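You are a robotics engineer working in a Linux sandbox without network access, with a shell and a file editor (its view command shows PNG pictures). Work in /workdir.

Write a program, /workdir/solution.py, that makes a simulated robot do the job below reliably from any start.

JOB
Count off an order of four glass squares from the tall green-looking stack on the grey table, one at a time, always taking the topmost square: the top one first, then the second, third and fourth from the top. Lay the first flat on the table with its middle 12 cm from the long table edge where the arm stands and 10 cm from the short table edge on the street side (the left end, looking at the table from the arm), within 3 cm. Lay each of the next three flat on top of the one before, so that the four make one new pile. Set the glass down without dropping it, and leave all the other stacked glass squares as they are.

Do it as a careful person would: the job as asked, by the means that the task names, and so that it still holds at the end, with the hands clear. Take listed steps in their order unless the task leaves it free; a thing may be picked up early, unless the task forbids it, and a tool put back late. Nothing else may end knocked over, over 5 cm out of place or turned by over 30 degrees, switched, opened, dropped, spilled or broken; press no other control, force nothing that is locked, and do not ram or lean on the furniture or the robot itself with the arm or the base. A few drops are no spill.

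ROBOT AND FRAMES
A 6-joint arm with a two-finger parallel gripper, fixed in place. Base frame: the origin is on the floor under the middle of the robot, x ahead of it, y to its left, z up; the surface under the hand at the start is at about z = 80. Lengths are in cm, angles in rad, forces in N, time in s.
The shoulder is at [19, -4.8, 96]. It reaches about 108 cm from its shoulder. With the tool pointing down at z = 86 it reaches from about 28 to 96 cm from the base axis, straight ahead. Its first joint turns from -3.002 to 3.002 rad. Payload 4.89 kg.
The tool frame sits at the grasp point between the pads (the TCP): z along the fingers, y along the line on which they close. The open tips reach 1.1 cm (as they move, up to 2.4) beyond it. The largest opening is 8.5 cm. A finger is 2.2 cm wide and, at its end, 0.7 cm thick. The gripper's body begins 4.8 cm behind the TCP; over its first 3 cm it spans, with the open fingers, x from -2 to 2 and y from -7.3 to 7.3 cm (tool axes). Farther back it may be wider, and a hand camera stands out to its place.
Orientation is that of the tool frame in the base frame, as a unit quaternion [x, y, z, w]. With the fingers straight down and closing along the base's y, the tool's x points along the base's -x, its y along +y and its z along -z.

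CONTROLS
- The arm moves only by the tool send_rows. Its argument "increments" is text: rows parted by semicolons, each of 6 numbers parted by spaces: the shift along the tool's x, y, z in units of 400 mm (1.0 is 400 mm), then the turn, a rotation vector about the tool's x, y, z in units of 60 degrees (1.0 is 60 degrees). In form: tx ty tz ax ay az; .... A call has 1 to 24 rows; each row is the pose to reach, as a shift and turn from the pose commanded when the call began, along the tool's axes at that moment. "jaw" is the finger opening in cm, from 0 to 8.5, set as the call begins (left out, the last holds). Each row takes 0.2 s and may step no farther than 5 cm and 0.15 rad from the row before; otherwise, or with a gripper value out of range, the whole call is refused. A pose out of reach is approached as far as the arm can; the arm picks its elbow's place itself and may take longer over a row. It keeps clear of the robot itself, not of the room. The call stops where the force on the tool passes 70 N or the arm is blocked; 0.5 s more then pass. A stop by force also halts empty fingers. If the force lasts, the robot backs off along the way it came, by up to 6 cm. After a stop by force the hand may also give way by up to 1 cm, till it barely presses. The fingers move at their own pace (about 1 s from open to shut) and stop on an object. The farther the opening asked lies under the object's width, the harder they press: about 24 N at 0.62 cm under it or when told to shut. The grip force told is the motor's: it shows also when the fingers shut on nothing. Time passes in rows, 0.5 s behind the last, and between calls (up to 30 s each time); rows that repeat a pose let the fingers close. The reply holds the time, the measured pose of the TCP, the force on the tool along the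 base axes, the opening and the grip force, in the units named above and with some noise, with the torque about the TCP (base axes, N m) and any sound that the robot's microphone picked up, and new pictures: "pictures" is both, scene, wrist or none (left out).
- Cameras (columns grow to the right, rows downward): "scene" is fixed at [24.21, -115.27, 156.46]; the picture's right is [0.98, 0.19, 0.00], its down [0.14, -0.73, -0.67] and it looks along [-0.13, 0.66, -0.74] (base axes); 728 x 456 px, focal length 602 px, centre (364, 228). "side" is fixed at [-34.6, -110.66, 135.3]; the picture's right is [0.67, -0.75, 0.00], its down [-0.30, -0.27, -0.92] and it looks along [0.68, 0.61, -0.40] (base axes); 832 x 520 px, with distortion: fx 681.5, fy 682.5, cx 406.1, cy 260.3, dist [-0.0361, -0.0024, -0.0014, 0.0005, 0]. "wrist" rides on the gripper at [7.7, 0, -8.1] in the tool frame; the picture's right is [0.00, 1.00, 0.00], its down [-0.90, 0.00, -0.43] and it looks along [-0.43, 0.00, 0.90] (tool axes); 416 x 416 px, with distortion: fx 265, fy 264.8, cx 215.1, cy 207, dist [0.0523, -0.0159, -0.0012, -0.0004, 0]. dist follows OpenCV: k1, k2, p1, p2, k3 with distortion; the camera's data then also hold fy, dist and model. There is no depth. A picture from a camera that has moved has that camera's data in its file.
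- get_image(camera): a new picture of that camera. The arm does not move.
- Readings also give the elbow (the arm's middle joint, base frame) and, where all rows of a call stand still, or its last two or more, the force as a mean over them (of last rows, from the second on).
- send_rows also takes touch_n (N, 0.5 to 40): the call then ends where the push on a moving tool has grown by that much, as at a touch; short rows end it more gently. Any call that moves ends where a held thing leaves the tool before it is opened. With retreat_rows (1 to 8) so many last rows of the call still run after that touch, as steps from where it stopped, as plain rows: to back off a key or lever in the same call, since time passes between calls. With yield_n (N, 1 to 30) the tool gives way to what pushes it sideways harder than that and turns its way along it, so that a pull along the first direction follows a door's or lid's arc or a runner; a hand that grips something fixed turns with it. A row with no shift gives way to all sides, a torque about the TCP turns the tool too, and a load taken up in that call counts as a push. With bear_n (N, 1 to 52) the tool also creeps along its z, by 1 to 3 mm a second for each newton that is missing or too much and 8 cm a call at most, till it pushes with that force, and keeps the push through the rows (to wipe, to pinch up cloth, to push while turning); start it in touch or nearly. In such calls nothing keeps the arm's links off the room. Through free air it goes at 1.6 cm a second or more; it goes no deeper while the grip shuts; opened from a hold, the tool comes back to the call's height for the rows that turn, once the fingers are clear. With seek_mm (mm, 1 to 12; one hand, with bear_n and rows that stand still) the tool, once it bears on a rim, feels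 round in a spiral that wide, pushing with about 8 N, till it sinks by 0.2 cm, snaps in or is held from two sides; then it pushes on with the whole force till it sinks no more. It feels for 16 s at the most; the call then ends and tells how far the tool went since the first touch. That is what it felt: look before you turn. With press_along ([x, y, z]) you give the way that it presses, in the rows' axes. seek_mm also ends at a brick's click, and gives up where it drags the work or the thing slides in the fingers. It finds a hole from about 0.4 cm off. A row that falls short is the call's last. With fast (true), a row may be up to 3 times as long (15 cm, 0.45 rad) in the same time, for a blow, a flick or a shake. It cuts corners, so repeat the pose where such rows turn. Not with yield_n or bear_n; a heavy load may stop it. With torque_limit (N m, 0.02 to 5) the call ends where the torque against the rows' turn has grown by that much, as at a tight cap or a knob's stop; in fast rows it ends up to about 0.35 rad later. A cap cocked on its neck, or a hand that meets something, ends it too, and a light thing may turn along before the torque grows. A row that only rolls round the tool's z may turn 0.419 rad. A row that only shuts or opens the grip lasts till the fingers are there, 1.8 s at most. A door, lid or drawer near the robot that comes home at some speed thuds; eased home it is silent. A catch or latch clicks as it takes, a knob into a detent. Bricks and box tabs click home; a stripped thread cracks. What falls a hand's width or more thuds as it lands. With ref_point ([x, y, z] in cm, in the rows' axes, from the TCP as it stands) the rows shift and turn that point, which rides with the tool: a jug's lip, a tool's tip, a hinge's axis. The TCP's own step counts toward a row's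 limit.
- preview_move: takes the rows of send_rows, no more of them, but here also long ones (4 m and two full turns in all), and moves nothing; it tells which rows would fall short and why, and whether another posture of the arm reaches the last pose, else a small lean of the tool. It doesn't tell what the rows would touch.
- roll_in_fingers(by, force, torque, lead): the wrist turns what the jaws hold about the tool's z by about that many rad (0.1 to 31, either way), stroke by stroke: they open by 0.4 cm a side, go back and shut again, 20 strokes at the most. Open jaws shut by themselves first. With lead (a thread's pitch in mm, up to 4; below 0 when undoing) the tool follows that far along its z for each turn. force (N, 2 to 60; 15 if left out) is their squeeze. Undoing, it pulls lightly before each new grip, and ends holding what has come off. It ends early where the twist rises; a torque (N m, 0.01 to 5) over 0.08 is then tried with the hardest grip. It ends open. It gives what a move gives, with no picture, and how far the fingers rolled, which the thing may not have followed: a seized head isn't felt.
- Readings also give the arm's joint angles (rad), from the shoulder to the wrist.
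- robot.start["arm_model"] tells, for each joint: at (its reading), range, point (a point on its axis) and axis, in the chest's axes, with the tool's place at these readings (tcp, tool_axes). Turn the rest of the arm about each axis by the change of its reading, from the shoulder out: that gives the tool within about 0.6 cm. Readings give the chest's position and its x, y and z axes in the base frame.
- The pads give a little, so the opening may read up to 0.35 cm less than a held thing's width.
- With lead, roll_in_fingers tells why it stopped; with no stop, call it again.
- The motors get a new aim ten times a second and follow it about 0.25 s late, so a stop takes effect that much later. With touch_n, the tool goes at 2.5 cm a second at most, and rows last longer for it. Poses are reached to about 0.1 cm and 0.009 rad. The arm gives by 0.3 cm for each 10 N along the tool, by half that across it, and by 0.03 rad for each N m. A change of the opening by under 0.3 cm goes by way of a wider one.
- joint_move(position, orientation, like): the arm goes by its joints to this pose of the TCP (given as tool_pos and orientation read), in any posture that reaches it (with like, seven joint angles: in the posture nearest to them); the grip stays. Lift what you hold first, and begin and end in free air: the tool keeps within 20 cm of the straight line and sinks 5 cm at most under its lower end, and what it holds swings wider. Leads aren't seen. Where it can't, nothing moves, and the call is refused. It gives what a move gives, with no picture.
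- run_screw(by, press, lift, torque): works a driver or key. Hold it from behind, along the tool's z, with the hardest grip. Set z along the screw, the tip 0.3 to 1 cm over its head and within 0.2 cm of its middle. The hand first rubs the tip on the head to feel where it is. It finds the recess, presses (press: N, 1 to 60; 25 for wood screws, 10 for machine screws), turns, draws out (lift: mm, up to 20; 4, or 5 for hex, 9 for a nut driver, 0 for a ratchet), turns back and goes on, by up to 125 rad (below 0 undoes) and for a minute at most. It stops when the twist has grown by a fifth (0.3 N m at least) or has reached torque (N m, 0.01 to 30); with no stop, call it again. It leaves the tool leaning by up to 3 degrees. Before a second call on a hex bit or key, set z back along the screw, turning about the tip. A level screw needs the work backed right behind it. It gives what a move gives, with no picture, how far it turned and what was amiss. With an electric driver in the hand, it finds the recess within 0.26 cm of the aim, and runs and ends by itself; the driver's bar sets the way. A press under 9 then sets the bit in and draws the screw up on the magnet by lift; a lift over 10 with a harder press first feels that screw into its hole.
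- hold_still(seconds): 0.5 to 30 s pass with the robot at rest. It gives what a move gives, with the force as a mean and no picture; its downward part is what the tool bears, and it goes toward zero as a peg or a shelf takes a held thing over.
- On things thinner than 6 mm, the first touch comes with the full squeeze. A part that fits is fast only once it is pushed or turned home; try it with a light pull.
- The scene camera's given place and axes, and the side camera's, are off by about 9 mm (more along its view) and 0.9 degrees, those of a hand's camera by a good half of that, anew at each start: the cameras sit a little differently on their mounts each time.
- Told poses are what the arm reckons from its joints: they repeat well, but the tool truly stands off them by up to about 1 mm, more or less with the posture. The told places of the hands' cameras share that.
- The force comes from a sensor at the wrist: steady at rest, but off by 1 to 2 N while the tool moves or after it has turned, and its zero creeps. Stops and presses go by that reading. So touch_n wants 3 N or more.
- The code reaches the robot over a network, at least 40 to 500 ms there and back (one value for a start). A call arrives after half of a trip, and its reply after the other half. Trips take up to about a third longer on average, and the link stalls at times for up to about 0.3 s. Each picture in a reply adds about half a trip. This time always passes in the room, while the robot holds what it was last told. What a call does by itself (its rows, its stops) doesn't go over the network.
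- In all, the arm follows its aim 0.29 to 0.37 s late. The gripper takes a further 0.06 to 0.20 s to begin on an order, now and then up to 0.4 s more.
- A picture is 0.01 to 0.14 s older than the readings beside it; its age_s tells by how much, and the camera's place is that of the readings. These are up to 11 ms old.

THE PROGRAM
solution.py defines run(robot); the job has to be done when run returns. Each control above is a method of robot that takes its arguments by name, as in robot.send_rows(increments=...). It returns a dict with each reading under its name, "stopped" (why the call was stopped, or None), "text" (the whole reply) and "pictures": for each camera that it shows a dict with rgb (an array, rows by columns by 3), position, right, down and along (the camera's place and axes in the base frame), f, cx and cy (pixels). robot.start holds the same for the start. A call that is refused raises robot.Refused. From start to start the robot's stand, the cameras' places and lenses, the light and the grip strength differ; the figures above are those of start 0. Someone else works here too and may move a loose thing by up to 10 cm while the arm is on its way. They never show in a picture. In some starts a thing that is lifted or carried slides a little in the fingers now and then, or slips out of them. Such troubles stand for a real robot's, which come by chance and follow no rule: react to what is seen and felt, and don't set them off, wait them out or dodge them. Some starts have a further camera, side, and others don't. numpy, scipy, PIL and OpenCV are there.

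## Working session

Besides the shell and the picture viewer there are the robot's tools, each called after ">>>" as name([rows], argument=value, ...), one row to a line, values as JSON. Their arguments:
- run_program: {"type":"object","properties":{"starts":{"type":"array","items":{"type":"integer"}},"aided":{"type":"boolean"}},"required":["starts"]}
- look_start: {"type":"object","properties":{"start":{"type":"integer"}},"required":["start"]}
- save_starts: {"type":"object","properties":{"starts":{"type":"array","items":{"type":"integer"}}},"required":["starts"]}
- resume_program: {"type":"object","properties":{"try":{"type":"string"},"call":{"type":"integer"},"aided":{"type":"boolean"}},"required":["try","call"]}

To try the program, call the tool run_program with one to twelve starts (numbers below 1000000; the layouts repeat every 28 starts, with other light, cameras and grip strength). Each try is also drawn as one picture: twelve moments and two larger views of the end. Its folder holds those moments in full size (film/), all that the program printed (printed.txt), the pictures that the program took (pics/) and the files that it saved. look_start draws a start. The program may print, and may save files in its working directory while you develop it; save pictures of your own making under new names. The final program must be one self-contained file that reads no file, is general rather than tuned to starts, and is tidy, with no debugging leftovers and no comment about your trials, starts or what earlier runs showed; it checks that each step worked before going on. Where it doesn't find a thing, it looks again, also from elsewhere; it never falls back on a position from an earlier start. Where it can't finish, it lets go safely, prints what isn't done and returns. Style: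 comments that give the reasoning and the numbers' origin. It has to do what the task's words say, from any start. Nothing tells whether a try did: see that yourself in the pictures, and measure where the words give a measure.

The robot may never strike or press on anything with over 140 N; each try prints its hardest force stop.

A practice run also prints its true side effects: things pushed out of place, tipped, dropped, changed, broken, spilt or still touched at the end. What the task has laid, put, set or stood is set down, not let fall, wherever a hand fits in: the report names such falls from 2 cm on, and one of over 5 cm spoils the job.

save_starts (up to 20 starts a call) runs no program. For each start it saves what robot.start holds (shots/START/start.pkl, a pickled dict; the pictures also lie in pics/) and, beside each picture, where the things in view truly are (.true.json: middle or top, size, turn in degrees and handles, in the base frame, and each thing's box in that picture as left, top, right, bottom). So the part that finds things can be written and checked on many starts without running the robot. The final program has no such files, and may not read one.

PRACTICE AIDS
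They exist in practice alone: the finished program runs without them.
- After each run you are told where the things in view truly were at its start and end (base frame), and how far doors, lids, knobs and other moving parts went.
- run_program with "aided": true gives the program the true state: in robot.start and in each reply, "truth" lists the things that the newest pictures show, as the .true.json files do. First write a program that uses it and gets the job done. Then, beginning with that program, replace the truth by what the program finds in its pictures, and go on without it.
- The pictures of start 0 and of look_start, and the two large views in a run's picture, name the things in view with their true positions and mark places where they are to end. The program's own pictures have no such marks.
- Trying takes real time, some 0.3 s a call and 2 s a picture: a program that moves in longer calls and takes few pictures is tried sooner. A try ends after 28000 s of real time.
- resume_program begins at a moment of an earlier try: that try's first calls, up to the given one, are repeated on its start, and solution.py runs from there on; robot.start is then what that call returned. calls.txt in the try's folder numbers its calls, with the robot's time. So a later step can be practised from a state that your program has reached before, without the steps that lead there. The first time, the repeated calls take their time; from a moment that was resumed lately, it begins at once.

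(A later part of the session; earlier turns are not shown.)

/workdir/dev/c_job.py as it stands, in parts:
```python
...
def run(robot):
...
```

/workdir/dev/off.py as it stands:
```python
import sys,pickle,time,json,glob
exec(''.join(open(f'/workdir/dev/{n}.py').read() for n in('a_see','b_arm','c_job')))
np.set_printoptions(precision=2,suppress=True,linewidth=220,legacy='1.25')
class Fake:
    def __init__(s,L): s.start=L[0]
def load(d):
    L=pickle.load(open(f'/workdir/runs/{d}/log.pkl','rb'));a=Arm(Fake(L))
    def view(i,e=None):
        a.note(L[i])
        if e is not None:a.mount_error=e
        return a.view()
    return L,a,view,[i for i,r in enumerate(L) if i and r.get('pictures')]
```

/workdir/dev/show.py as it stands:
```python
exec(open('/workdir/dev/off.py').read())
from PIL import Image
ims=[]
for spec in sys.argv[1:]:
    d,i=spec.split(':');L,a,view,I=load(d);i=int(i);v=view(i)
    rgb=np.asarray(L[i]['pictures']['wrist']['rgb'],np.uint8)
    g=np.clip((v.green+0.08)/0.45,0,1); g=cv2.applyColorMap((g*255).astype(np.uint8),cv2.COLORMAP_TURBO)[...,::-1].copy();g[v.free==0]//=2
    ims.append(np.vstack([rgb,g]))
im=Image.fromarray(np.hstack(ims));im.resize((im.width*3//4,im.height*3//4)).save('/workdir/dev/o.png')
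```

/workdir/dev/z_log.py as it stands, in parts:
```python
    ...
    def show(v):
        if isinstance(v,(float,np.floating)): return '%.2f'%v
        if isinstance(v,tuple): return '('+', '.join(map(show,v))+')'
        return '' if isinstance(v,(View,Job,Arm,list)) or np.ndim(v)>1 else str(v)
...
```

>>> run_program(starts=[31,36,38,39], aided=true)

```text
start 31: the program ran to its end; ended at 298 s after 112 calls; force stops 0; side effects: none; picture: runs/016_start31/film.png
truly, at the start (base frame, cm): top square of the stack middle [26.5, -77.5, 97.3], turned -179.0 degrees; cutting table street corner top [26.0, -51.0, 80.0], turned 180.0 degrees; stacked glass square middle [26.5, -77.7, 96.8], turned -180.0 degrees; stacked glass square middle [26.6, -77.4, 96.3], turned -180.0 degrees; stacked glass square middle [26.6, -77.4, 95.8], turned 180.0 degrees
truly, at the end (base frame, cm): top square of the stack middle [28.7, -47.5, 80.2], turned 178.0 degrees; cutting table street corner top [26.0, -51.0, 80.0], turned 180.0 degrees; stacked glass square middle [28.7, -47.1, 80.7], turned 178.0 degrees; stacked glass square middle [26.6, -77.2, 96.4], turned -179.0 degrees; stacked glass square middle [26.5, -77.2, 95.9], turned -180.0 degrees; stacked glass square middle [26.3, -77.2, 95.4], turned -178.0 degrees; stacked glass square middle [26.4, -77.2, 94.9], turned -179.0 degrees; stacked glass square middle [26.4, -77.2, 94.4], turned -178.0 degrees; stacked glass square middle [26.4, -77.0, 93.9], turned -179.0 degrees; stacked glass square middle [26.4, -77.1, 93.4], turned -179.0 degrees; tenth square from the top of the stack middle [26.4, -77.2, 92.9], turned -179.0 degrees; stacked glass square middle [26.4, -77.0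, 92.4], turned -179.0 degrees; stacked glass square middle [26.5, -77.0, 91.9], turned -178.0 degrees; stacked glass square middle [26.5, -77.0, 91.4], turned 180.0 degrees; stacked glass square middle [26.4, -77.1, 90.9], turned -180.0 degrees; stacked glass square middle [26.6, -76.9, 90.4], turned -179.0 degrees
SCENARIO moved
2 squares lie in one pile, 0.5 cm from the place asked.

start 36: the program ran to its end; ended at 340 s after 140 calls; force stops 0; side effects: none; picture: runs/016_start36/film.png
truly, at the start (base frame, cm): top square of the stack middle [26.6, -77.5, 97.3], turned -179.0 degrees; cutting table street corner top [26.0, -51.0, 80.0], turned 180.0 degrees; stacked glass square middle [26.5, -77.7, 96.8], turned -180.0 degrees; stacked glass square middle [26.7, -77.4, 96.3], turned -180.0 degrees; stacked glass square middle [26.6, -77.4, 95.8], turned 180.0 degrees; stacked glass square middle [26.4, -77.4, 95.3], turned -179.0 degrees
truly, at the end (base frame, cm): top square of the stack middle [28.4, -47.3, 80.2], turned 179.0 degrees; cutting table street corner top [26.0, -51.0, 80.0], turned 180.0 degrees; stacked glass square middle [28.4, -47.3, 80.7], turned 179.0 degrees; stacked glass square middle [28.3, -47.0, 81.2], turned 179.0 degrees; stacked glass square middle [26.5, -77.2, 95.9], turned 180.0 degrees; stacked glass square middle [26.4, -77.1, 95.4], turned -179.0 degrees; stacked glass square middle [26.4, -77.2, 94.9], turned -179.0 degrees; stacked glass square middle [26.5, -77.2, 94.4], turned -179.0 degrees; stacked glass square middle [26.5, -77.0, 93.9], turned -179.0 degrees; stacked glass square middle [26.5, -77.1, 93.4], turned -179.0 degrees; tenth square from the top of the stack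 middle [26.5, -77.2, 92.9], turned -179.0 degrees; stacked glass square middle [26.4, -77.0, 92.4], turned -179.0 degrees; stacked glass square middle [26.5, -77.0, 91.9], turned -178.0 degrees; stacked glass square middle [26.5, -77.0, 91.4], turned 180.0 degrees; stacked glass square middle [26.4, -77.0, 90.9], turned -180.0 degrees; stacked glass square middle [26.6, -76.9, 90.4], turned -179.0 degrees
SCENARIO moved2
3 squares lie in one pile, 0.2 cm from the place asked.

start 38: the program ran to its end; ended at 243 s after 95 calls; force stops 0; side effects: none; picture: runs/016_start38/film.png
truly, at the start (base frame, cm): top square of the stack middle [21.6, -82.5, 97.3], turned -179.0 degrees; cutting table street corner top [21.0, -56.0, 80.0], turned 180.0 degrees; stacked glass square middle [21.5, -82.7, 96.8], turned -180.0 degrees; stacked glass square middle [21.7, -82.4, 96.3], turned -180.0 degrees; stacked glass square middle [21.6, -82.4, 95.8], turned 180.0 degrees
truly, at the end (base frame, cm): top square of the stack middle [15.8, -48.5, 80.2], turned 179.0 degrees; cutting table street corner top [21.0, -56.0, 80.0], turned 180.0 degrees; stacked glass square middle [15.9, -48.0, 80.7], turned 179.0 degrees; stacked glass square middle [21.6, -82.2, 96.4], turned -180.0 degrees; stacked glass square middle [21.5, -82.3, 95.9], turned 180.0 degrees; stacked glass square middle [21.6, -81.6, 83.6], turned -177.0 degrees; stacked glass square middle [21.6, -81.6, 82.6], turned -178.0 degrees; stacked glass square middle [21.8, -81.6, 83.1], turned -179.0 degrees; stacked glass square middle [21.6, -81.7, 82.2], turned -178.0 degrees; stacked glass square middle [21.6, -81.7, 84.1], turned -179.0 degrees; stacked glass square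 middle [21.7, -81.8, 81.7], turned -177.0 degrees; stacked glass square middle [21.7, -81.7, 80.7], turned -178.0 degrees; stacked glass square middle [21.6, -81.9, 81.2], turned -178.0 degrees; stacked glass square middle [21.6, -81.8, 80.2], turned -178.0 degrees; stacked glass square middle [21.5, -81.9, 89.0], turned -179.0 degrees; stacked glass square middle [21.5, -81.9, 89.9], turned -179.0 degrees
SCENARIO moved3
Not done: only 1 of 2 squares are laid and checked; a move ended early (out of reach).

start 39: the program ran to its end; ended at 168 s after 67 calls; force stops 0; side effects: none; picture: runs/016_start39/film.png
truly, at the start (base frame, cm): top square of the stack middle [26.6, -87.5, 97.3], turned -179.0 degrees; cutting table street corner top [26.0, -61.0, 80.0], turned 180.0 degrees; stacked glass square middle [26.5, -87.7, 96.8], turned -180.0 degrees; stacked glass square middle [26.7, -87.4, 96.3], turned -180.0 degrees; stacked glass square middle [26.6, -87.4, 95.8], turned 180.0 degrees
truly, at the end (base frame, cm): top square of the stack middle [31.5, -50.8, 80.2], turned -179.0 degrees; cutting table street corner top [26.0, -61.0, 80.0], turned 180.0 degrees; stacked glass square middle [26.5, -87.6, 96.8], turned -180.0 degrees; stacked glass square middle [26.6, -87.3, 96.3], turned -180.0 degrees; stacked glass square middle [26.6, -87.4, 95.8], turned 180.0 degrees
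SCENARIO moved4
Not done: only 0 of 2 squares are laid and checked; the laid glass was not seen.
```

```bash
cd /workdir && tail -n 12 runs/016_start38/trace.txt | sed -e 's/(.*) ->/ ->/' | cut -c1-100; grep lay_pitch runs/016_start38/trace.txt | tail -1;  tail -n 20 runs/016_start39/trace.txt | grep -v "^find_pile" | head -8 | cut -c1-100; python - <<'E'
import re,subprocess
T=open('/workdir/runs/016_start39/trace.txt').read().split('\n')
I=[re.search(r'#(\d+)',l).group(1) for l in T if 'pictures' in l][-6:-4]
subprocess.run(['python','dev/show.py']+['016_start39:'+i for i in I])
E
```

```text
settle_square  -> ([ 15.8  -48.51  80.51], -1.59)
pile_in_place  -> True
fit_held  -> [-0.08  5.79 -0.01]
has_slid  -> False
   #89 224.0 [15.94, -43.64, 87.76] F [0.7, -0.6, -1.2] w 0.47 {}   
   #90 229.2 [16.0, -43.58, 86.72] F [-0.3, -1.1, -0.2] w 0.47 {'touch_n': 3} stopped in row 23: the
land  -> True
   #91 230.8 [15.96, -44.29, 87.7] F [0.2, 0.7, -0.6] w 4.0 {'jaw': 4.0}   
   #92 235.9 [15.89, -43.17, 84.08] F [-0.1, 0.1, -0.6] w 4.0 {}   
   #93 240.7 [16.03, -40.66, 84.19] F [0.0, -0.6, -0.5] w 4.0 {}  SHORT 
   #94 241.7 [16.02, -40.67, 84.19] F [0.2, 0.2, -0.2] w 4.0 {'touch_n': 6}  SHORT 
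   #95 242.7 [16.02, -40.67, 84.19] F [-0.2, 0.1, 0.2] w 4.0 {'touch_n': 6}  SHORT 
lay_pitch (, ([ 15.82 -48.51  80.51], -1.59)) -> 0.58
   #60 150.9 [33.04, -50.94, 93.81] F [-0.6, 0.5, -1.7] w 8.51 {'jaw': 8.5, 'pictures': 'wrist'}   
settle_square (, ([ 31.62 -50.93  80.49], -1.56), 10.85, 0.50) -> None
   #61 153.0 [35.77, -50.77, 107.52] F [-0.6, 0.4, -2.2] w 8.51 {'jaw': 8.5, 'pictures': 'wrist'}   
settle_square (, ([ 31.45 -50.95  80.49], -1.56), 10.85, 0.50) -> None
   #62 154.9 [35.93, -60.84, 107.55] F [-0.7, 1.0, -1.7] w 8.51 {'jaw': 8.5, 'pictures': 'wrist'}   
settle_square (, ([ 31.45 -50.95  80.49], -1.56), 10.85, 0.50) -> None
   #63 157.0 [25.79, -50.82, 107.58] F [-0.3, 0.7, -1.8] w 8.51 {'jaw': 8.5, 'pictures': 'wrist'}   
settle_square (, ([ 31.45 -50.95  80.49], -1.56), 10.85, 0.50) -> None
```

View /workdir/dev/o.png

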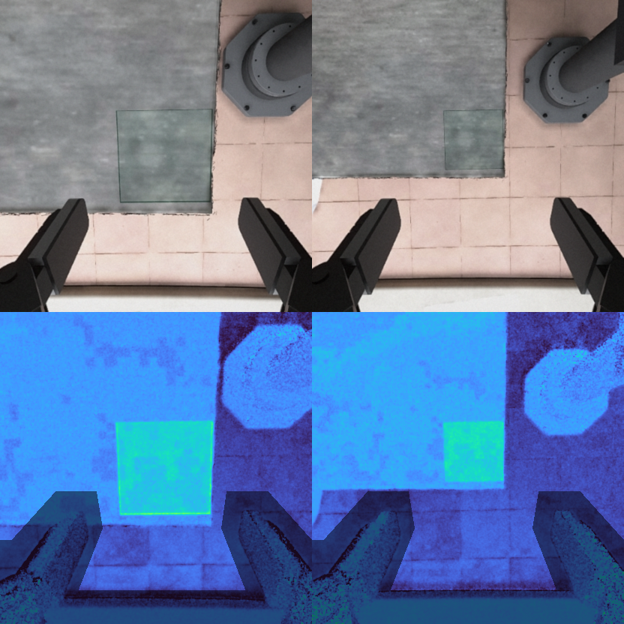

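```bash
cd /workdir && wc -l dev/*.py solution.py && cat dev/a_see.py
```

```text
   447 dev/a_see.py
   131 dev/b_arm.py
   495 dev/c_job.py
    39 dev/exp1.py
    52 dev/exp2.py
    67 dev/exp3.py
    30 dev/kin.py
    31 dev/lib0.py
     7 dev/mont.py
    12 dev/off.py
    87 dev/p1.py
    17 dev/scan.py
     9 dev/show.py
    10 dev/t1.py
    21 dev/t2.py
    40 dev/t3.py
    12 dev/t4.py
    15 dev/t5.py
    12 dev/t6.py
    16 dev/t7.py
    23 dev/t8.py
    22 dev/t9.py
    36 dev/x_lay.py
    54 dev/y_fault.py
    31 dev/z_log.py
  1158 solution.py
  2874 total
"""Move the top four glass squares of the stack, one by one, to a new pile.

A square is wider than the jaws open, so it is handled as a glazier would: the
fingertips draw it a little way off the stack, the jaws pinch the free rim, and
at the pile its far edge is set down first and its near edge is let down along
the lower finger. Lengths are in cm, angles in rad, forces in N.
"""
import itertools
from collections import namedtuple

import cv2
import numpy as np
from scipy.optimize import least_squares, minimize
from scipy.spatial import ConvexHull
from scipy.spatial.transform import Rotation

# The order, as the task gives it.
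ORDER = 4
FROM_LONG_EDGE = 12.0
FROM_SHORT_EDGE = 10.0
PLACE_TOLERANCE = 3.0

# First guesses only; all three are measured before the glass is touched.
TABLE_GUESS = 80.0
SIDE_GUESS = 11.0
STACK_GUESS = 17.0

# The hand, from its data sheet.
JAW_MAX = 8.5
FINGER_HALF_WIDTH = 1.1
FINGER_THICKNESS = 0.7

# Each layer of clear glass adds about this much greenness (see View) to what lies
# behind it. The cut rims are opaque: 0.15 in shade, over 0.3 in the light.
LAYER_GREEN = 0.082
RIM_GREEN = 0.1

UP = np.array([0.0, 0.0, 1.0])
QUARTER = np.pi / 2
DEGREE = np.pi / 180

# A level square: the middle of its upper face and the heading of one of its sides.
Square = namedtuple("Square", "middle heading")


class Trouble(Exception):
    """A step failed and could not be put right."""


class Slipped(Trouble):
    """The held square has left the fingers."""


# ---------------------------------------------------------------- geometry

def flat(heading):
    """The level unit vector with this heading."""
    return np.array([np.cos(heading), np.sin(heading), 0.0])


def heading_of(vector):
    return np.arctan2(vector[1], vector[0])


def at_height(point, z):
    return np.array([point[0], point[1], z])


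def apart(a, b):
    """Level distance between two points."""
    return np.hypot(a[0] - b[0], a[1] - b[1])


def nearest_side(heading, wanted):
    """Of a square's four equal headings, the one nearest to the wanted one."""
    return wanted + (heading - wanted + QUARTER / 2) % QUARTER - QUARTER / 2


def turned(vector):
    return Rotation.from_rotvec(vector).as_matrix()


def box(xs, ys, zs):
    return np.array(list(itertools.product(xs, ys, zs)), float)


def grid(middle, heading, along, across):
    """Level points round middle; rows advance along the heading, columns to its left."""
    return (middle + np.asarray(along)[:, None, None] * flat(heading)
            + np.asarray(across)[None, :, None] * flat(heading + QUARTER))


def tip_reach(jaw):
    """How far the tips stand beyond the TCP: they swing from 1.1 open to 2.3 shut."""
    return 2.3 - 1.2 * (jaw / JAW_MAX) ** 3


def pinch_axes(heading, pitch):
    """Tool axes: fingers along the heading and pitched down, the one above the other."""
    z = flat(heading) * np.cos(pitch) - UP * np.sin(pitch)
    x = flat(heading - QUARTER)
    return np.column_stack([x, np.cross(z, x), z])


def rake_axes(heading, pitch):
    """As pinch_axes, but with the fingers side by side and the camera beneath them."""
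    return pinch_axes(heading, pitch) @ turned([0, 0, QUARTER])


# ---------------------------------------------------------------- seeing

class View:
    """A picture with its camera's geometry, its brightness and its greenness."""

    def __init__(self, picture):
        self.told_eye = np.array(picture["position"], float)
        self.told_axes = np.column_stack([picture[k] for k in ("right", "down", "along")])
        self.eye, self.axes = self.told_eye, self.told_axes
        self.lens = np.array([[picture["f"], 0, picture["cx"]],
                              [0, picture.get("fy", picture["f"]), picture["cy"]],
                              [0, 0, 1.0]])
        self.dist = np.array(picture.get("dist", np.zeros(5)), float)
        # In logarithms, exposure and colour cast are mere offsets; the 8 tames the
        # grain in the dark. The weights make sunlight and blue shade come out alike.
        rgb = cv2.GaussianBlur(np.asarray(picture["rgb"], np.float32), (0, 0), 0.6)
        red, green, blue = np.log(rgb + 8).transpose(2, 0, 1)
        self.grey = (red + green + blue) / 3
        self.green = green - 0.6 * red - 0.4 * blue
        self.green -= np.median(self.green)
        self.free = np.ones(self.grey.shape, np.float32)

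    def correct(self, error):
        """Apply a mounting error: shift and rotation vector, in the camera's axes."""
        self.eye = self.told_eye + self.told_axes @ error[:3]
        self.axes = self.told_axes @ turned(error[3:])

    def hide(self, corners):
        """Mark what lies behind this convex body as not seen."""
        hull = cv2.convexHull(self.project(corners).round().astype(np.int32))
        cv2.fillConvexPoly(self.free, hull, 0)

    def project(self, points):
        local = (points - self.eye) @ self.axes
        xy = np.clip(local[..., :2] / np.maximum(local[..., 2:], 1e-3), -20, 20)
        x, y = xy[..., 0], xy[..., 1]
        k1, k2, p1, p2, k3 = self.dist
        r2 = np.minimum(x * x + y * y, 2.0)  # the polynomial holds only in the picture
        radial = 1 + r2 * (k1 + r2 * (k2 + r2 * k3))
        u = x * radial + 2 * p1 * x * y + p2 * (r2 + 2 * x * x)
        v = y * radial + 2 * p2 * x * y + p1 * (r2 + 2 * y * y)
        return np.stack([u, v], -1) * np.diag(self.lens)[:2] + self.lens[:2, 2]

    def on_plane(self, pixels, z):
        """Where the rays through these pixels meet the level plane at height z."""
        pixels = np.asarray(pixels, float).reshape(-1, 1, 2)
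        xy = cv2.undistortPoints(pixels, self.lens, self.dist)[:, 0]
        rays = np.column_stack([xy, np.ones(len(xy))]) @ self.axes.T
        return self.eye + rays * (z - self.eye[2]) / np.minimum(rays[:, 2:], -1e-3)

    def sample(self, image, points):
        """The image's values at a 2-D array of points; NaN where they are not seen."""
        pixels = self.project(points).astype(np.float32)
        values = cv2.remap(image, pixels, None, cv2.INTER_LINEAR)
        values[cv2.remap(self.free, pixels, None, cv2.INTER_LINEAR) < 0.99] = np.nan
        return values

    def green_blobs(self):
        """Outlines of the solid green patches, largest first."""
        mask = ((self.green > RIM_GREEN) & (self.free > 0)).astype(np.uint8)
        # Specks of grain go, the glints between rims are bridged, then lone rims go.
        for operation, size in ((cv2.MORPH_OPEN, 3), (cv2.MORPH_CLOSE, 9), (cv2.MORPH_OPEN, 7)):
            mask = cv2.morphologyEx(mask, operation, np.ones((size, size)))
        outlines, _ = cv2.findContours(mask, cv2.RETR_EXTERNAL, cv2.CHAIN_APPROX_NONE)
        return sorted((o[:, 0] for o in outlines), key=cv2.contourArea, reverse=True)


def known_mean(values, axis=None):
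    """Mean of the values that were seen; 0 where there are none."""
    return np.nansum(values, axis) / np.maximum(np.isfinite(values).sum(axis), 1)


def match_texture(first, second, middle):
    """Pixel pairs that show the same spots of the table in two views."""
    # Patches 5.5 cm wide are sought 3 cm round their place: twice what the mounting
    # error makes of it from half a metre away.
    cell, half, search = 0.15, 18, 20
    ticks = np.arange(-40, 40, cell)
    points = grid(middle, 0, ticks, ticks)
    maps = [view.sample(view.grey, points) for view in (first, second)]
    maps = [cv2.GaussianBlur(m, (5, 5), 0.8) - cv2.GaussianBlur(m, (15, 15), 4) for m in maps]
    wide = half + search
    here, there = [], []
    for r, c in itertools.product(range(wide, len(ticks) - wide, 20), repeat=2):
        patch = maps[0][r - half:r + half + 1, c - half:c + half + 1]
        area = maps[1][r - wide:r + wide + 1, c - wide:c + wide + 1]
        if np.isnan(patch).any() or np.isnan(area).any():
            continue
        score = cv2.matchTemplate(area, patch, cv2.TM_CCOEFF_NORMED)
        i, j = np.unravel_index(score.argmax(), score.shape)
        if score[i, j] < 0.5 or min(i, j) == 0 or max(i, j) == 2 * search:
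            continue
        di, dj = ((s[2] - s[0]) / (4 * s[1] - 2 * s[0] - 2 * s[2] + 1e-9)
                  for s in (score[i - 1:i + 2, j], score[i, j - 1:j + 2]))
        here.append(points[r, c])
        there.append(points[r, c] + cell * np.array([i + di - search, j + dj - search, 0]))
    return first.project(np.reshape(here, (-1, 3))), second.project(np.reshape(there, (-1, 3)))


def calibrate(views, middle):
    """The hand camera's mounting error and the table's height, or None.

    They are the values at which all views agree on where the table's texture lies.
    """
    pairs = [(a, b, *match_texture(a, b, middle)) for a, b in itertools.combinations(views, 2)]
    pairs = [pair for pair in pairs if len(pair[2])]
    if sum(len(pair[2]) for pair in pairs) < 40:
        return None
    spread = np.array([0.5, 0.5, 0.5, 0.01, 0.01, 0.01, 1.0])  # errors to be expected

    def misfit(x):
        for view in views:
            view.correct(x[:6])
        z = middle[2] + x[6]
        gaps = [(a.on_plane(p, z) - b.on_plane(q, z))[:, :2].ravel() for a, b, p, q in pairs]
        return np.concatenate(gaps + [0.02 * x / spread])

    x = np.zeros(7)
    for outlier in (0.5, 0.05):
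        x = least_squares(misfit, x, loss="cauchy", f_scale=outlier, x_scale=spread).x
    if np.median(np.abs(misfit(x))) > 0.15:
        return None
    return x[:6], middle[2] + x[6]


def find_corner(views, foot, outward):
    """The table's near left corner and the heading away from its near edge, or None.

    Laid into the table's plane, its edges fall on the same lines in every view, while
    lines on the floor do not. The corner is the best right angle of such lines that
    has the stack's foot inside it.
    """
    cell, leg = 0.25, 100  # each leg is followed for 25 cm
    along, across = np.arange(-70, 20, cell), np.arange(-30, 45, cell)

    def best_at(heading):
        points = grid(foot, heading, along, across)
        lines = [[], []]
        for view in views:
            grey, green = view.sample(view.grey, points), view.sample(view.green, points)
            green[green > RIM_GREEN] = np.nan
            for axis, shape in enumerate([(3, 13), (13, 3)]):
                kernel = np.full(shape, 1 / 39, np.float32)
                # The floor differs little in greenness, but that little is telling.
                slopes = [cv2.filter2D(np.gradient(m, axis=axis), -1, kernel)
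                          for m in (grey, 6 * green)]
                lines[axis].append(np.minimum(np.hypot(*slopes), 0.1))
        agreed = [np.where(np.isfinite(each).sum(0) >= 2, np.fmin.reduce(each), 0)
                  for each in np.array(lines)]
        near = cv2.blur(agreed[0], (leg, 1), anchor=(leg - 1, 0), borderType=cv2.BORDER_CONSTANT)
        left = cv2.blur(agreed[1], (1, leg), anchor=(0, 0), borderType=cv2.BORDER_CONSTANT)
        score = np.sqrt(np.maximum(near * left, 0))
        score *= (along < -SIDE_GUESS / 2)[:, None] & (across > 0)[None, :]
        i, j = np.unravel_index(score.argmax(), score.shape)
        return score[i, j], heading, points[i, j]

    heading = outward
    for span, step in ((36, 2), (1.5, 0.5)):
        trials = heading + np.arange(-span, span + step, step) * DEGREE
        score, heading, corner = max(map(best_at, trials), key=lambda found: found[0])
    # The table's own grain scores about 0.01.
    return (corner, heading) if score > 0.025 else None


def spot_stack(view, table, base):
    """Roughly where a green block of the stack's size stands within reach, or None."""
    for outline in view.green_blobs()[:4]:
        middle = view.on_plane(outline.mean(0), table + STACK_GUESS / 2)[0]
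        scale = (middle - view.eye) @ view.axes[:, 2] / view.lens[0, 0]
        share = cv2.contourArea(outline) * scale ** 2 / (SIDE_GUESS * STACK_GUESS)
        if 0.3 < share < 2.5 and 30 < apart(middle, base) < 110:
            return at_height(middle, table)
    return None


def outside_by(pixels, corners):
    """Signed distances of pixels from the outline of a convex body's projected corners."""
    planes = ConvexHull(corners, qhull_options="QJ").equations
    return (pixels @ planes[:, :2].T + planes[:, 2]).max(1)


def fit_stack(views, foot, heading):
    """The top and the side of the upright block that fits the stack's outlines, or None."""
    outlines = []
    for view in views:
        aim = tuple(view.project(foot + UP * STACK_GUESS / 2))
        clear = cv2.erode(view.free, np.ones((7, 7)), borderValue=0)
        for outline in view.green_blobs()[:3]:
            if cv2.pointPolygonTest(outline, aim, True) > -20:
                outlines.append((view, outline[clear[outline[:, 1], outline[:, 0]] > 0]))
                break
    if len(outlines) < 2:
        return None

    def misfit(x):
        half = (-x[3] / 2, x[3] / 2)
        corners = at_height(x, foot[2]) + box(half, half, (0, x[2])) @ turned(UP * x[4]).T
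        return np.concatenate([outside_by(o, view.project(corners)) for view, o in outlines])

    fits = [least_squares(misfit, [*foot[:2], STACK_GUESS, SIDE_GUESS, heading + turn],
                          loss="soft_l1", diff_step=1e-4) for turn in (0, QUARTER / 2)]
    fit = min(fits, key=lambda f: f.cost)
    x = fit.x
    if np.median(np.abs(fit.fun)) > 4 or not JAW_MAX < x[3] < 1.5 * SIDE_GUESS:
        return None
    return Square(at_height(x, foot[2] + x[2]), nearest_side(x[4], heading)), x[3]


def rim_steps(view, square, side, height, band):
    """How much greener a band just inside each side of a pile is than one just outside."""
    inside = -band * np.array([1, 3, 5, 7]) / 8
    steps = []
    for heading in square.heading + QUARTER * np.arange(4):
        # Of a side that faces the camera, it is the foot that bounds the green.
        faces = (view.eye - square.middle) @ flat(heading) > side / 2
        points = grid(square.middle - UP * height * faces, heading,
                      side / 2 + np.r_[inside, -inside], np.linspace(-0.46, 0.46, 50) * side)
        green = view.sample(view.green, points)
        steps.append(known_mean(green[:4].mean(0) - green[4:].mean(0)))
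    return np.array(steps)


def settle_square(view, guess, side, height):
    """The square next to the guess whose sides best fit the green's border, or None."""
    def moved(x):
        return Square(guess.middle + [x[0], x[1], 0], guess.heading + x[2] / side)

    fit = minimize(lambda x: -rim_steps(view, moved(x), side, height, band=0.4).sum(),
                   np.zeros(3), method="Nelder-Mead",
                   options={"initial_simplex": 0.4 * np.eye(4, 3) - 0.1, "xatol": 0.01})
    # The proof takes bands wider than the lens's blur. A lone square on the table then
    # makes a step of half a layer. One side may be lost in a reflection or behind the hand.
    shown = rim_steps(view, moved(fit.x), side, height, band=1.0) > LAYER_GREEN / 4
    return moved(fit.x) if shown.sum() >= 3 else None


def find_square(view, guess, side, height, radius):
    """The clearest square of glass within radius of the guess, at any turn, or None."""
    cell = 0.2
    ticks = np.arange(-radius - side, radius + side, cell)
    half = int(round(side / 2 / cell))
    allowed = np.hypot(*np.meshgrid(ticks, ticks)) <= radius
    found = []
    for heading in guess.heading + np.arange(-45, 45, 3) * DEGREE:
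        points = grid(guess.middle, heading, ticks, ticks)
        green = view.sample(view.green, points)
        score = 0
        for axis, line in enumerate([(2 * half - 1, 3), (3, 2 * half - 1)]):
            rise = cv2.blur(np.nan_to_num(np.gradient(green, axis=axis)), line)
            # Roots favour four fair sides over one strong line.
            for sign in (1, -1):
                score = score + np.sqrt(np.maximum(sign * np.roll(rise, sign * half, axis), 0))
        i, j = np.unravel_index((score * allowed).argmax(), score.shape)
        found.append((score[i, j], Square(points[i, j], heading)))
    return settle_square(view, max(found, key=lambda f: f[0])[1], side, height)


def border(view, middle, heading, least, most, across):
    """How far from middle, along the heading, the last glass ends; None if none does.

    The search runs from least to most, on a strip that spans the two values of across.
    """
    cell = 0.04
    ticks = np.arange(least, most, cell)
    green = view.sample(view.green, grid(middle, heading, ticks, np.linspace(*across, 25)))
    fall = known_mean(green[:-8] - green[8:], axis=1)
    ends = np.flatnonzero(fall > LAYER_GREEN * 0.6)
    if not len(ends):
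        return None
    i = ends[-1]
    while i > 0 and fall[i - 1] > fall[i]:
        i -= 1
    return ticks[i + 4]


def layers_in(view, middle, heading, inside, outside, half_width):
    """Layers of glass on one stretch along the heading, judged against a bare stretch."""
    across = np.linspace(-half_width, half_width, 40)
    covered, bare = (known_mean(view.sample(view.green, grid(middle, heading,
                                                             np.linspace(*span, 20), across)))
                     for span in (inside, outside))
    return (covered - bare) / LAYER_GREEN


def glass_round(view, square, side):
    """Points that cover a pile's square and all the glass that juts out from it."""
    ticks = np.linspace(-1.2, 1.2, 261) * side
    points = grid(square.middle, square.heading, ticks, ticks)
    green = view.sample(view.green, points)
    # Most of what is seen is bare table.
    mask = (green > np.nanmedian(green) + LAYER_GREEN * 0.6).astype(np.uint8)
    mask = cv2.morphologyEx(mask, cv2.MORPH_OPEN, np.ones((5, 5)))
    within = np.abs(ticks) <= side / 2
    mask[np.ix_(within, within)] = 1
    _, patches = cv2.connectedComponents(mask)
    return points[patches == patches[len(ticks) // 2, len(ticks) // 2]]


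def fit_held(view, tool_pos, tool_axes, guess, side, thickness):
    """A pinched square's middle (tool x, z) and its turn about the tool's y, or None.

    The camera sees it edge-on, as a green strip. The strip's ends give the bearing of
    two corners, and its width along the way gives their distance.
    """
    def corners(x):
        half = (-side / 2, side / 2)
        local = box(half, (-thickness / 2, thickness / 2), half) @ turned([x[4], x[2], x[5]]).T
        return view.project(tool_pos + (local + [x[0], x[3], x[1]]) @ tool_axes.T)

    start = np.r_[guess, 0, 0, 0]
    column = int(corners(start)[:, 0].mean())
    # The stack shows to the strip's left. Where it comes too close, the two merge.
    rows = slice(max(int(corners(start)[:, 1].min()) - 40, 0), None)
    if (cv2.blur(view.green, (5, 15)) * view.free)[rows, column - 24].max() > RIM_GREEN:
        return None
    # The strip is 17 pixels wide at most; whatever is wider is background. Its border
    # is taken at half its height row by row, since a rim in shade is far less green.
    strip = cv2.morphologyEx(cv2.blur(view.green, (3, 3)), cv2.MORPH_TOPHAT, np.ones((1, 25)))
    strip[:, np.abs(np.arange(strip.shape[1]) - column) > 20] = 0
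    mask = strip > np.maximum(strip.max(1, keepdims=True) / 2, LAYER_GREEN * 0.8)
    mask = cv2.morphologyEx(mask.astype(np.uint8), cv2.MORPH_OPEN, np.ones((7, 3)))
    outlines, _ = cv2.findContours(mask, cv2.RETR_EXTERNAL, cv2.CHAIN_APPROX_NONE)
    outline = max(outlines, key=len, default=np.zeros((0, 1, 2)))[:, 0]
    if len(outline) < 200:
        return None
    ends = np.array([outline[:, 1].min() - 0.5, outline[:, 1].max() + 0.5])
    # Against the black fingers the strip looks too wide, so only its free part counts.
    outline = outline[view.free[outline[:, 1], outline[:, 0]] > 0]
    spread = np.array([1.0, 1.0, 0.2, 0.1, 0.02, 0.02])

    def misfit(x):
        seen = corners(x)
        return np.r_[0.2 * (outside_by(outline, seen) - x[6]),
                     [seen[:, 1].min(), seen[:, 1].max()] - ends, (x[:6] - start) / spread]

    fit = least_squares(misfit, np.r_[start, 0], loss="soft_l1", f_scale=0.5,
                        x_scale=np.r_[spread, 1])
    return fit.x[:3]
```

```bash
cd /workdir && cat dev/b_arm.py
```

```text
# ---------------------------------------------------------------- moving

class Arm:
    """Straight moves to poses in the base frame, touches, and looks with the hand camera."""

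    def __init__(self, robot):
        self.robot = robot
        self.note(robot.start)
        self.pivot = np.add(robot.start["chest position"], robot.start["arm_model"]["point"][0])
        camera = View(robot.start["pictures"]["wrist"])
        self.camera_pos = self.axes.T @ (camera.eye - self.pos)
        self.camera_axes = self.axes.T @ camera.axes
        self.mount_error = np.zeros(6)

    def note(self, reply):
        self.reply = reply
        self.pos = np.array(reply["tool_pos"], float)
        self.axes = Rotation.from_quat(reply["orientation"]).as_matrix()
        self.width = reply["grip_width"]
        self.stopped = reply["stopped"]
        self.fell_short = "out of reach" in reply["text"]

    def holding(self):
        """The motor's force shows on empty fingers too, so the gap has to be there as well."""
        return self.width > 0.2 and self.reply["finger_force"] > 8

    def rows(self, poses):
        """Poses as send_rows wants them: in the tool's axes, in units of 40 cm and 60 degrees."""
        rows = [np.r_[self.axes.T @ (pos - self.pos) / 40,
                      Rotation.from_matrix(self.axes.T @ axes).as_rotvec() / (60 * DEGREE)]
                for pos, axes in poses]
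        return "; ".join(" ".join(f"{value:.6f}" for value in row) for row in rows)

    def follow(self, poses, pictures=None, **options):
        """Run through the poses, one a row; tell whether the last was reached."""
        carrying = self.holding() and "jaw" not in options
        for first in range(0, len(poses), 24):
            if pictures and first + 24 >= len(poses):
                options["pictures"] = pictures
            self.note(self.robot.send_rows(increments=self.rows(poses[first:first + 24]),
                                           **options))
            options.pop("jaw", None)
            if carrying and not self.holding():
                raise Slipped("the square slipped out of the fingers")
            if self.stopped or self.fell_short:
                return False
        return True

    def move(self, pos, axes=None, step=3.0, turn=0.13, rest=0, **options):
        """Go straight, by at most step and turn a row, then stand for rest rows."""
        axes = self.axes if axes is None else axes
        shift = pos - self.pos
        spin = Rotation.from_matrix(axes @ self.axes.T).as_rotvec()
        count = int(np.ceil(max(np.linalg.norm(shift) / step, np.linalg.norm(spin) / turn, 1)))
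        shares = np.r_[np.arange(1, count + 1) / count, np.ones(rest)]
        return self.follow([(self.pos + shift * s, turned(spin * s) @ self.axes) for s in shares],
                           **options)

    def go(self, pos, axes=None, **options):
        """A move that has to arrive."""
        if not self.move(pos, axes, **options):
            raise Trouble(f"a move ended early ({self.stopped or 'out of reach'})")

    def can_reach(self, pos, axes):
        reply = self.robot.preview_move(increments=self.rows([(pos, axes)]))
        return "would fall short" not in reply

    def swing_toward(self, point):
        """Turn the first joint alone: drawn in while aside, the arm would meet its own post."""
        angle = heading_of(point - self.pivot) - heading_of(self.pos - self.pivot)
        count = int(abs(angle) * max(apart(self.pos, self.pivot), 40) / 4) + 1
        turns = [turned(UP * angle * (i + 1) / count) for i in range(count)]
        self.follow([(self.pivot + t @ (self.pos - self.pivot), t @ self.axes) for t in turns])

    def feel_down(self, depth):
        """Sink until something is touched; tell whether it was.

        A stop comes 0.3 s late, so at 3 mm a second the push stays near the 3 N asked.
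        """
        self.move(self.pos - UP * depth, step=0.06, touch_n=3)
        return bool(self.stopped)

    def touch_height(self, spot, axes, tip, doubt):
        """The height of the surface near the spot, felt with this tool point; or None.

        The force reading wanders, so a height counts only when two touches agree.
        """
        self.move(spot + UP * doubt - axes @ tip, axes, step=1.0, touch_n=6)
        if self.stopped:
            self.go(self.pos + UP, axes)
        last = None
        for _ in range(4):
            if not self.feel_down((self.pos + self.axes @ tip)[2] - spot[2] + doubt):
                return None
            height = (self.pos + self.axes @ tip)[2]
            self.go(self.pos + UP * 0.45, axes)
            if last is not None and abs(height - last) < 0.12:
                return (height + last) / 2
            last = height
        return None

    def view(self):
        """What the hand camera shows now, with the fingers and the hand masked out."""
        pictures = self.reply.get("pictures") or self.robot.get_image(camera="wrist")["pictures"]
        view = View(pictures["wrist"])
        view.correct(self.mount_error)
        inner, end = self.width / 2 - 0.5, tip_reach(self.width) + 0.5
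        parts = [box((-2, 2.6), (-8, 8), (-7, -4.8))]
        for sign in (1, -1):
            parts.append(box((-1.2, 1.5), (sign * inner, sign * (inner + 2.3)), (-4, end)))
            parts.append(box((-2, 2), (sign * inner, sign * 8), (-6, -2.5)))
        for part in parts:
            view.hide(self.pos + part @ self.axes.T)
        return view

    def look(self, eye, at, fingers):
        """A view from eye toward a point, with the fingers on the side of that heading."""
        along = (at - eye) / np.linalg.norm(at - eye)
        right = np.cross(flat(fingers), along)
        right /= np.linalg.norm(right)
        axes = np.column_stack([right, np.cross(along, right), along]) @ self.camera_axes.T
        axes = Rotation.from_matrix(axes).as_matrix()
        # The picture is older than the readings, so the arm first comes to rest. A view
        # from short of the place is still a good view.
        self.move(eye - axes @ self.camera_pos, axes, step=4.0, rest=2, jaw=JAW_MAX,
                  pictures="wrist")
        if self.stopped:
            raise Trouble(f"the hand met something on its way ({self.stopped})")
        return self.view()
```

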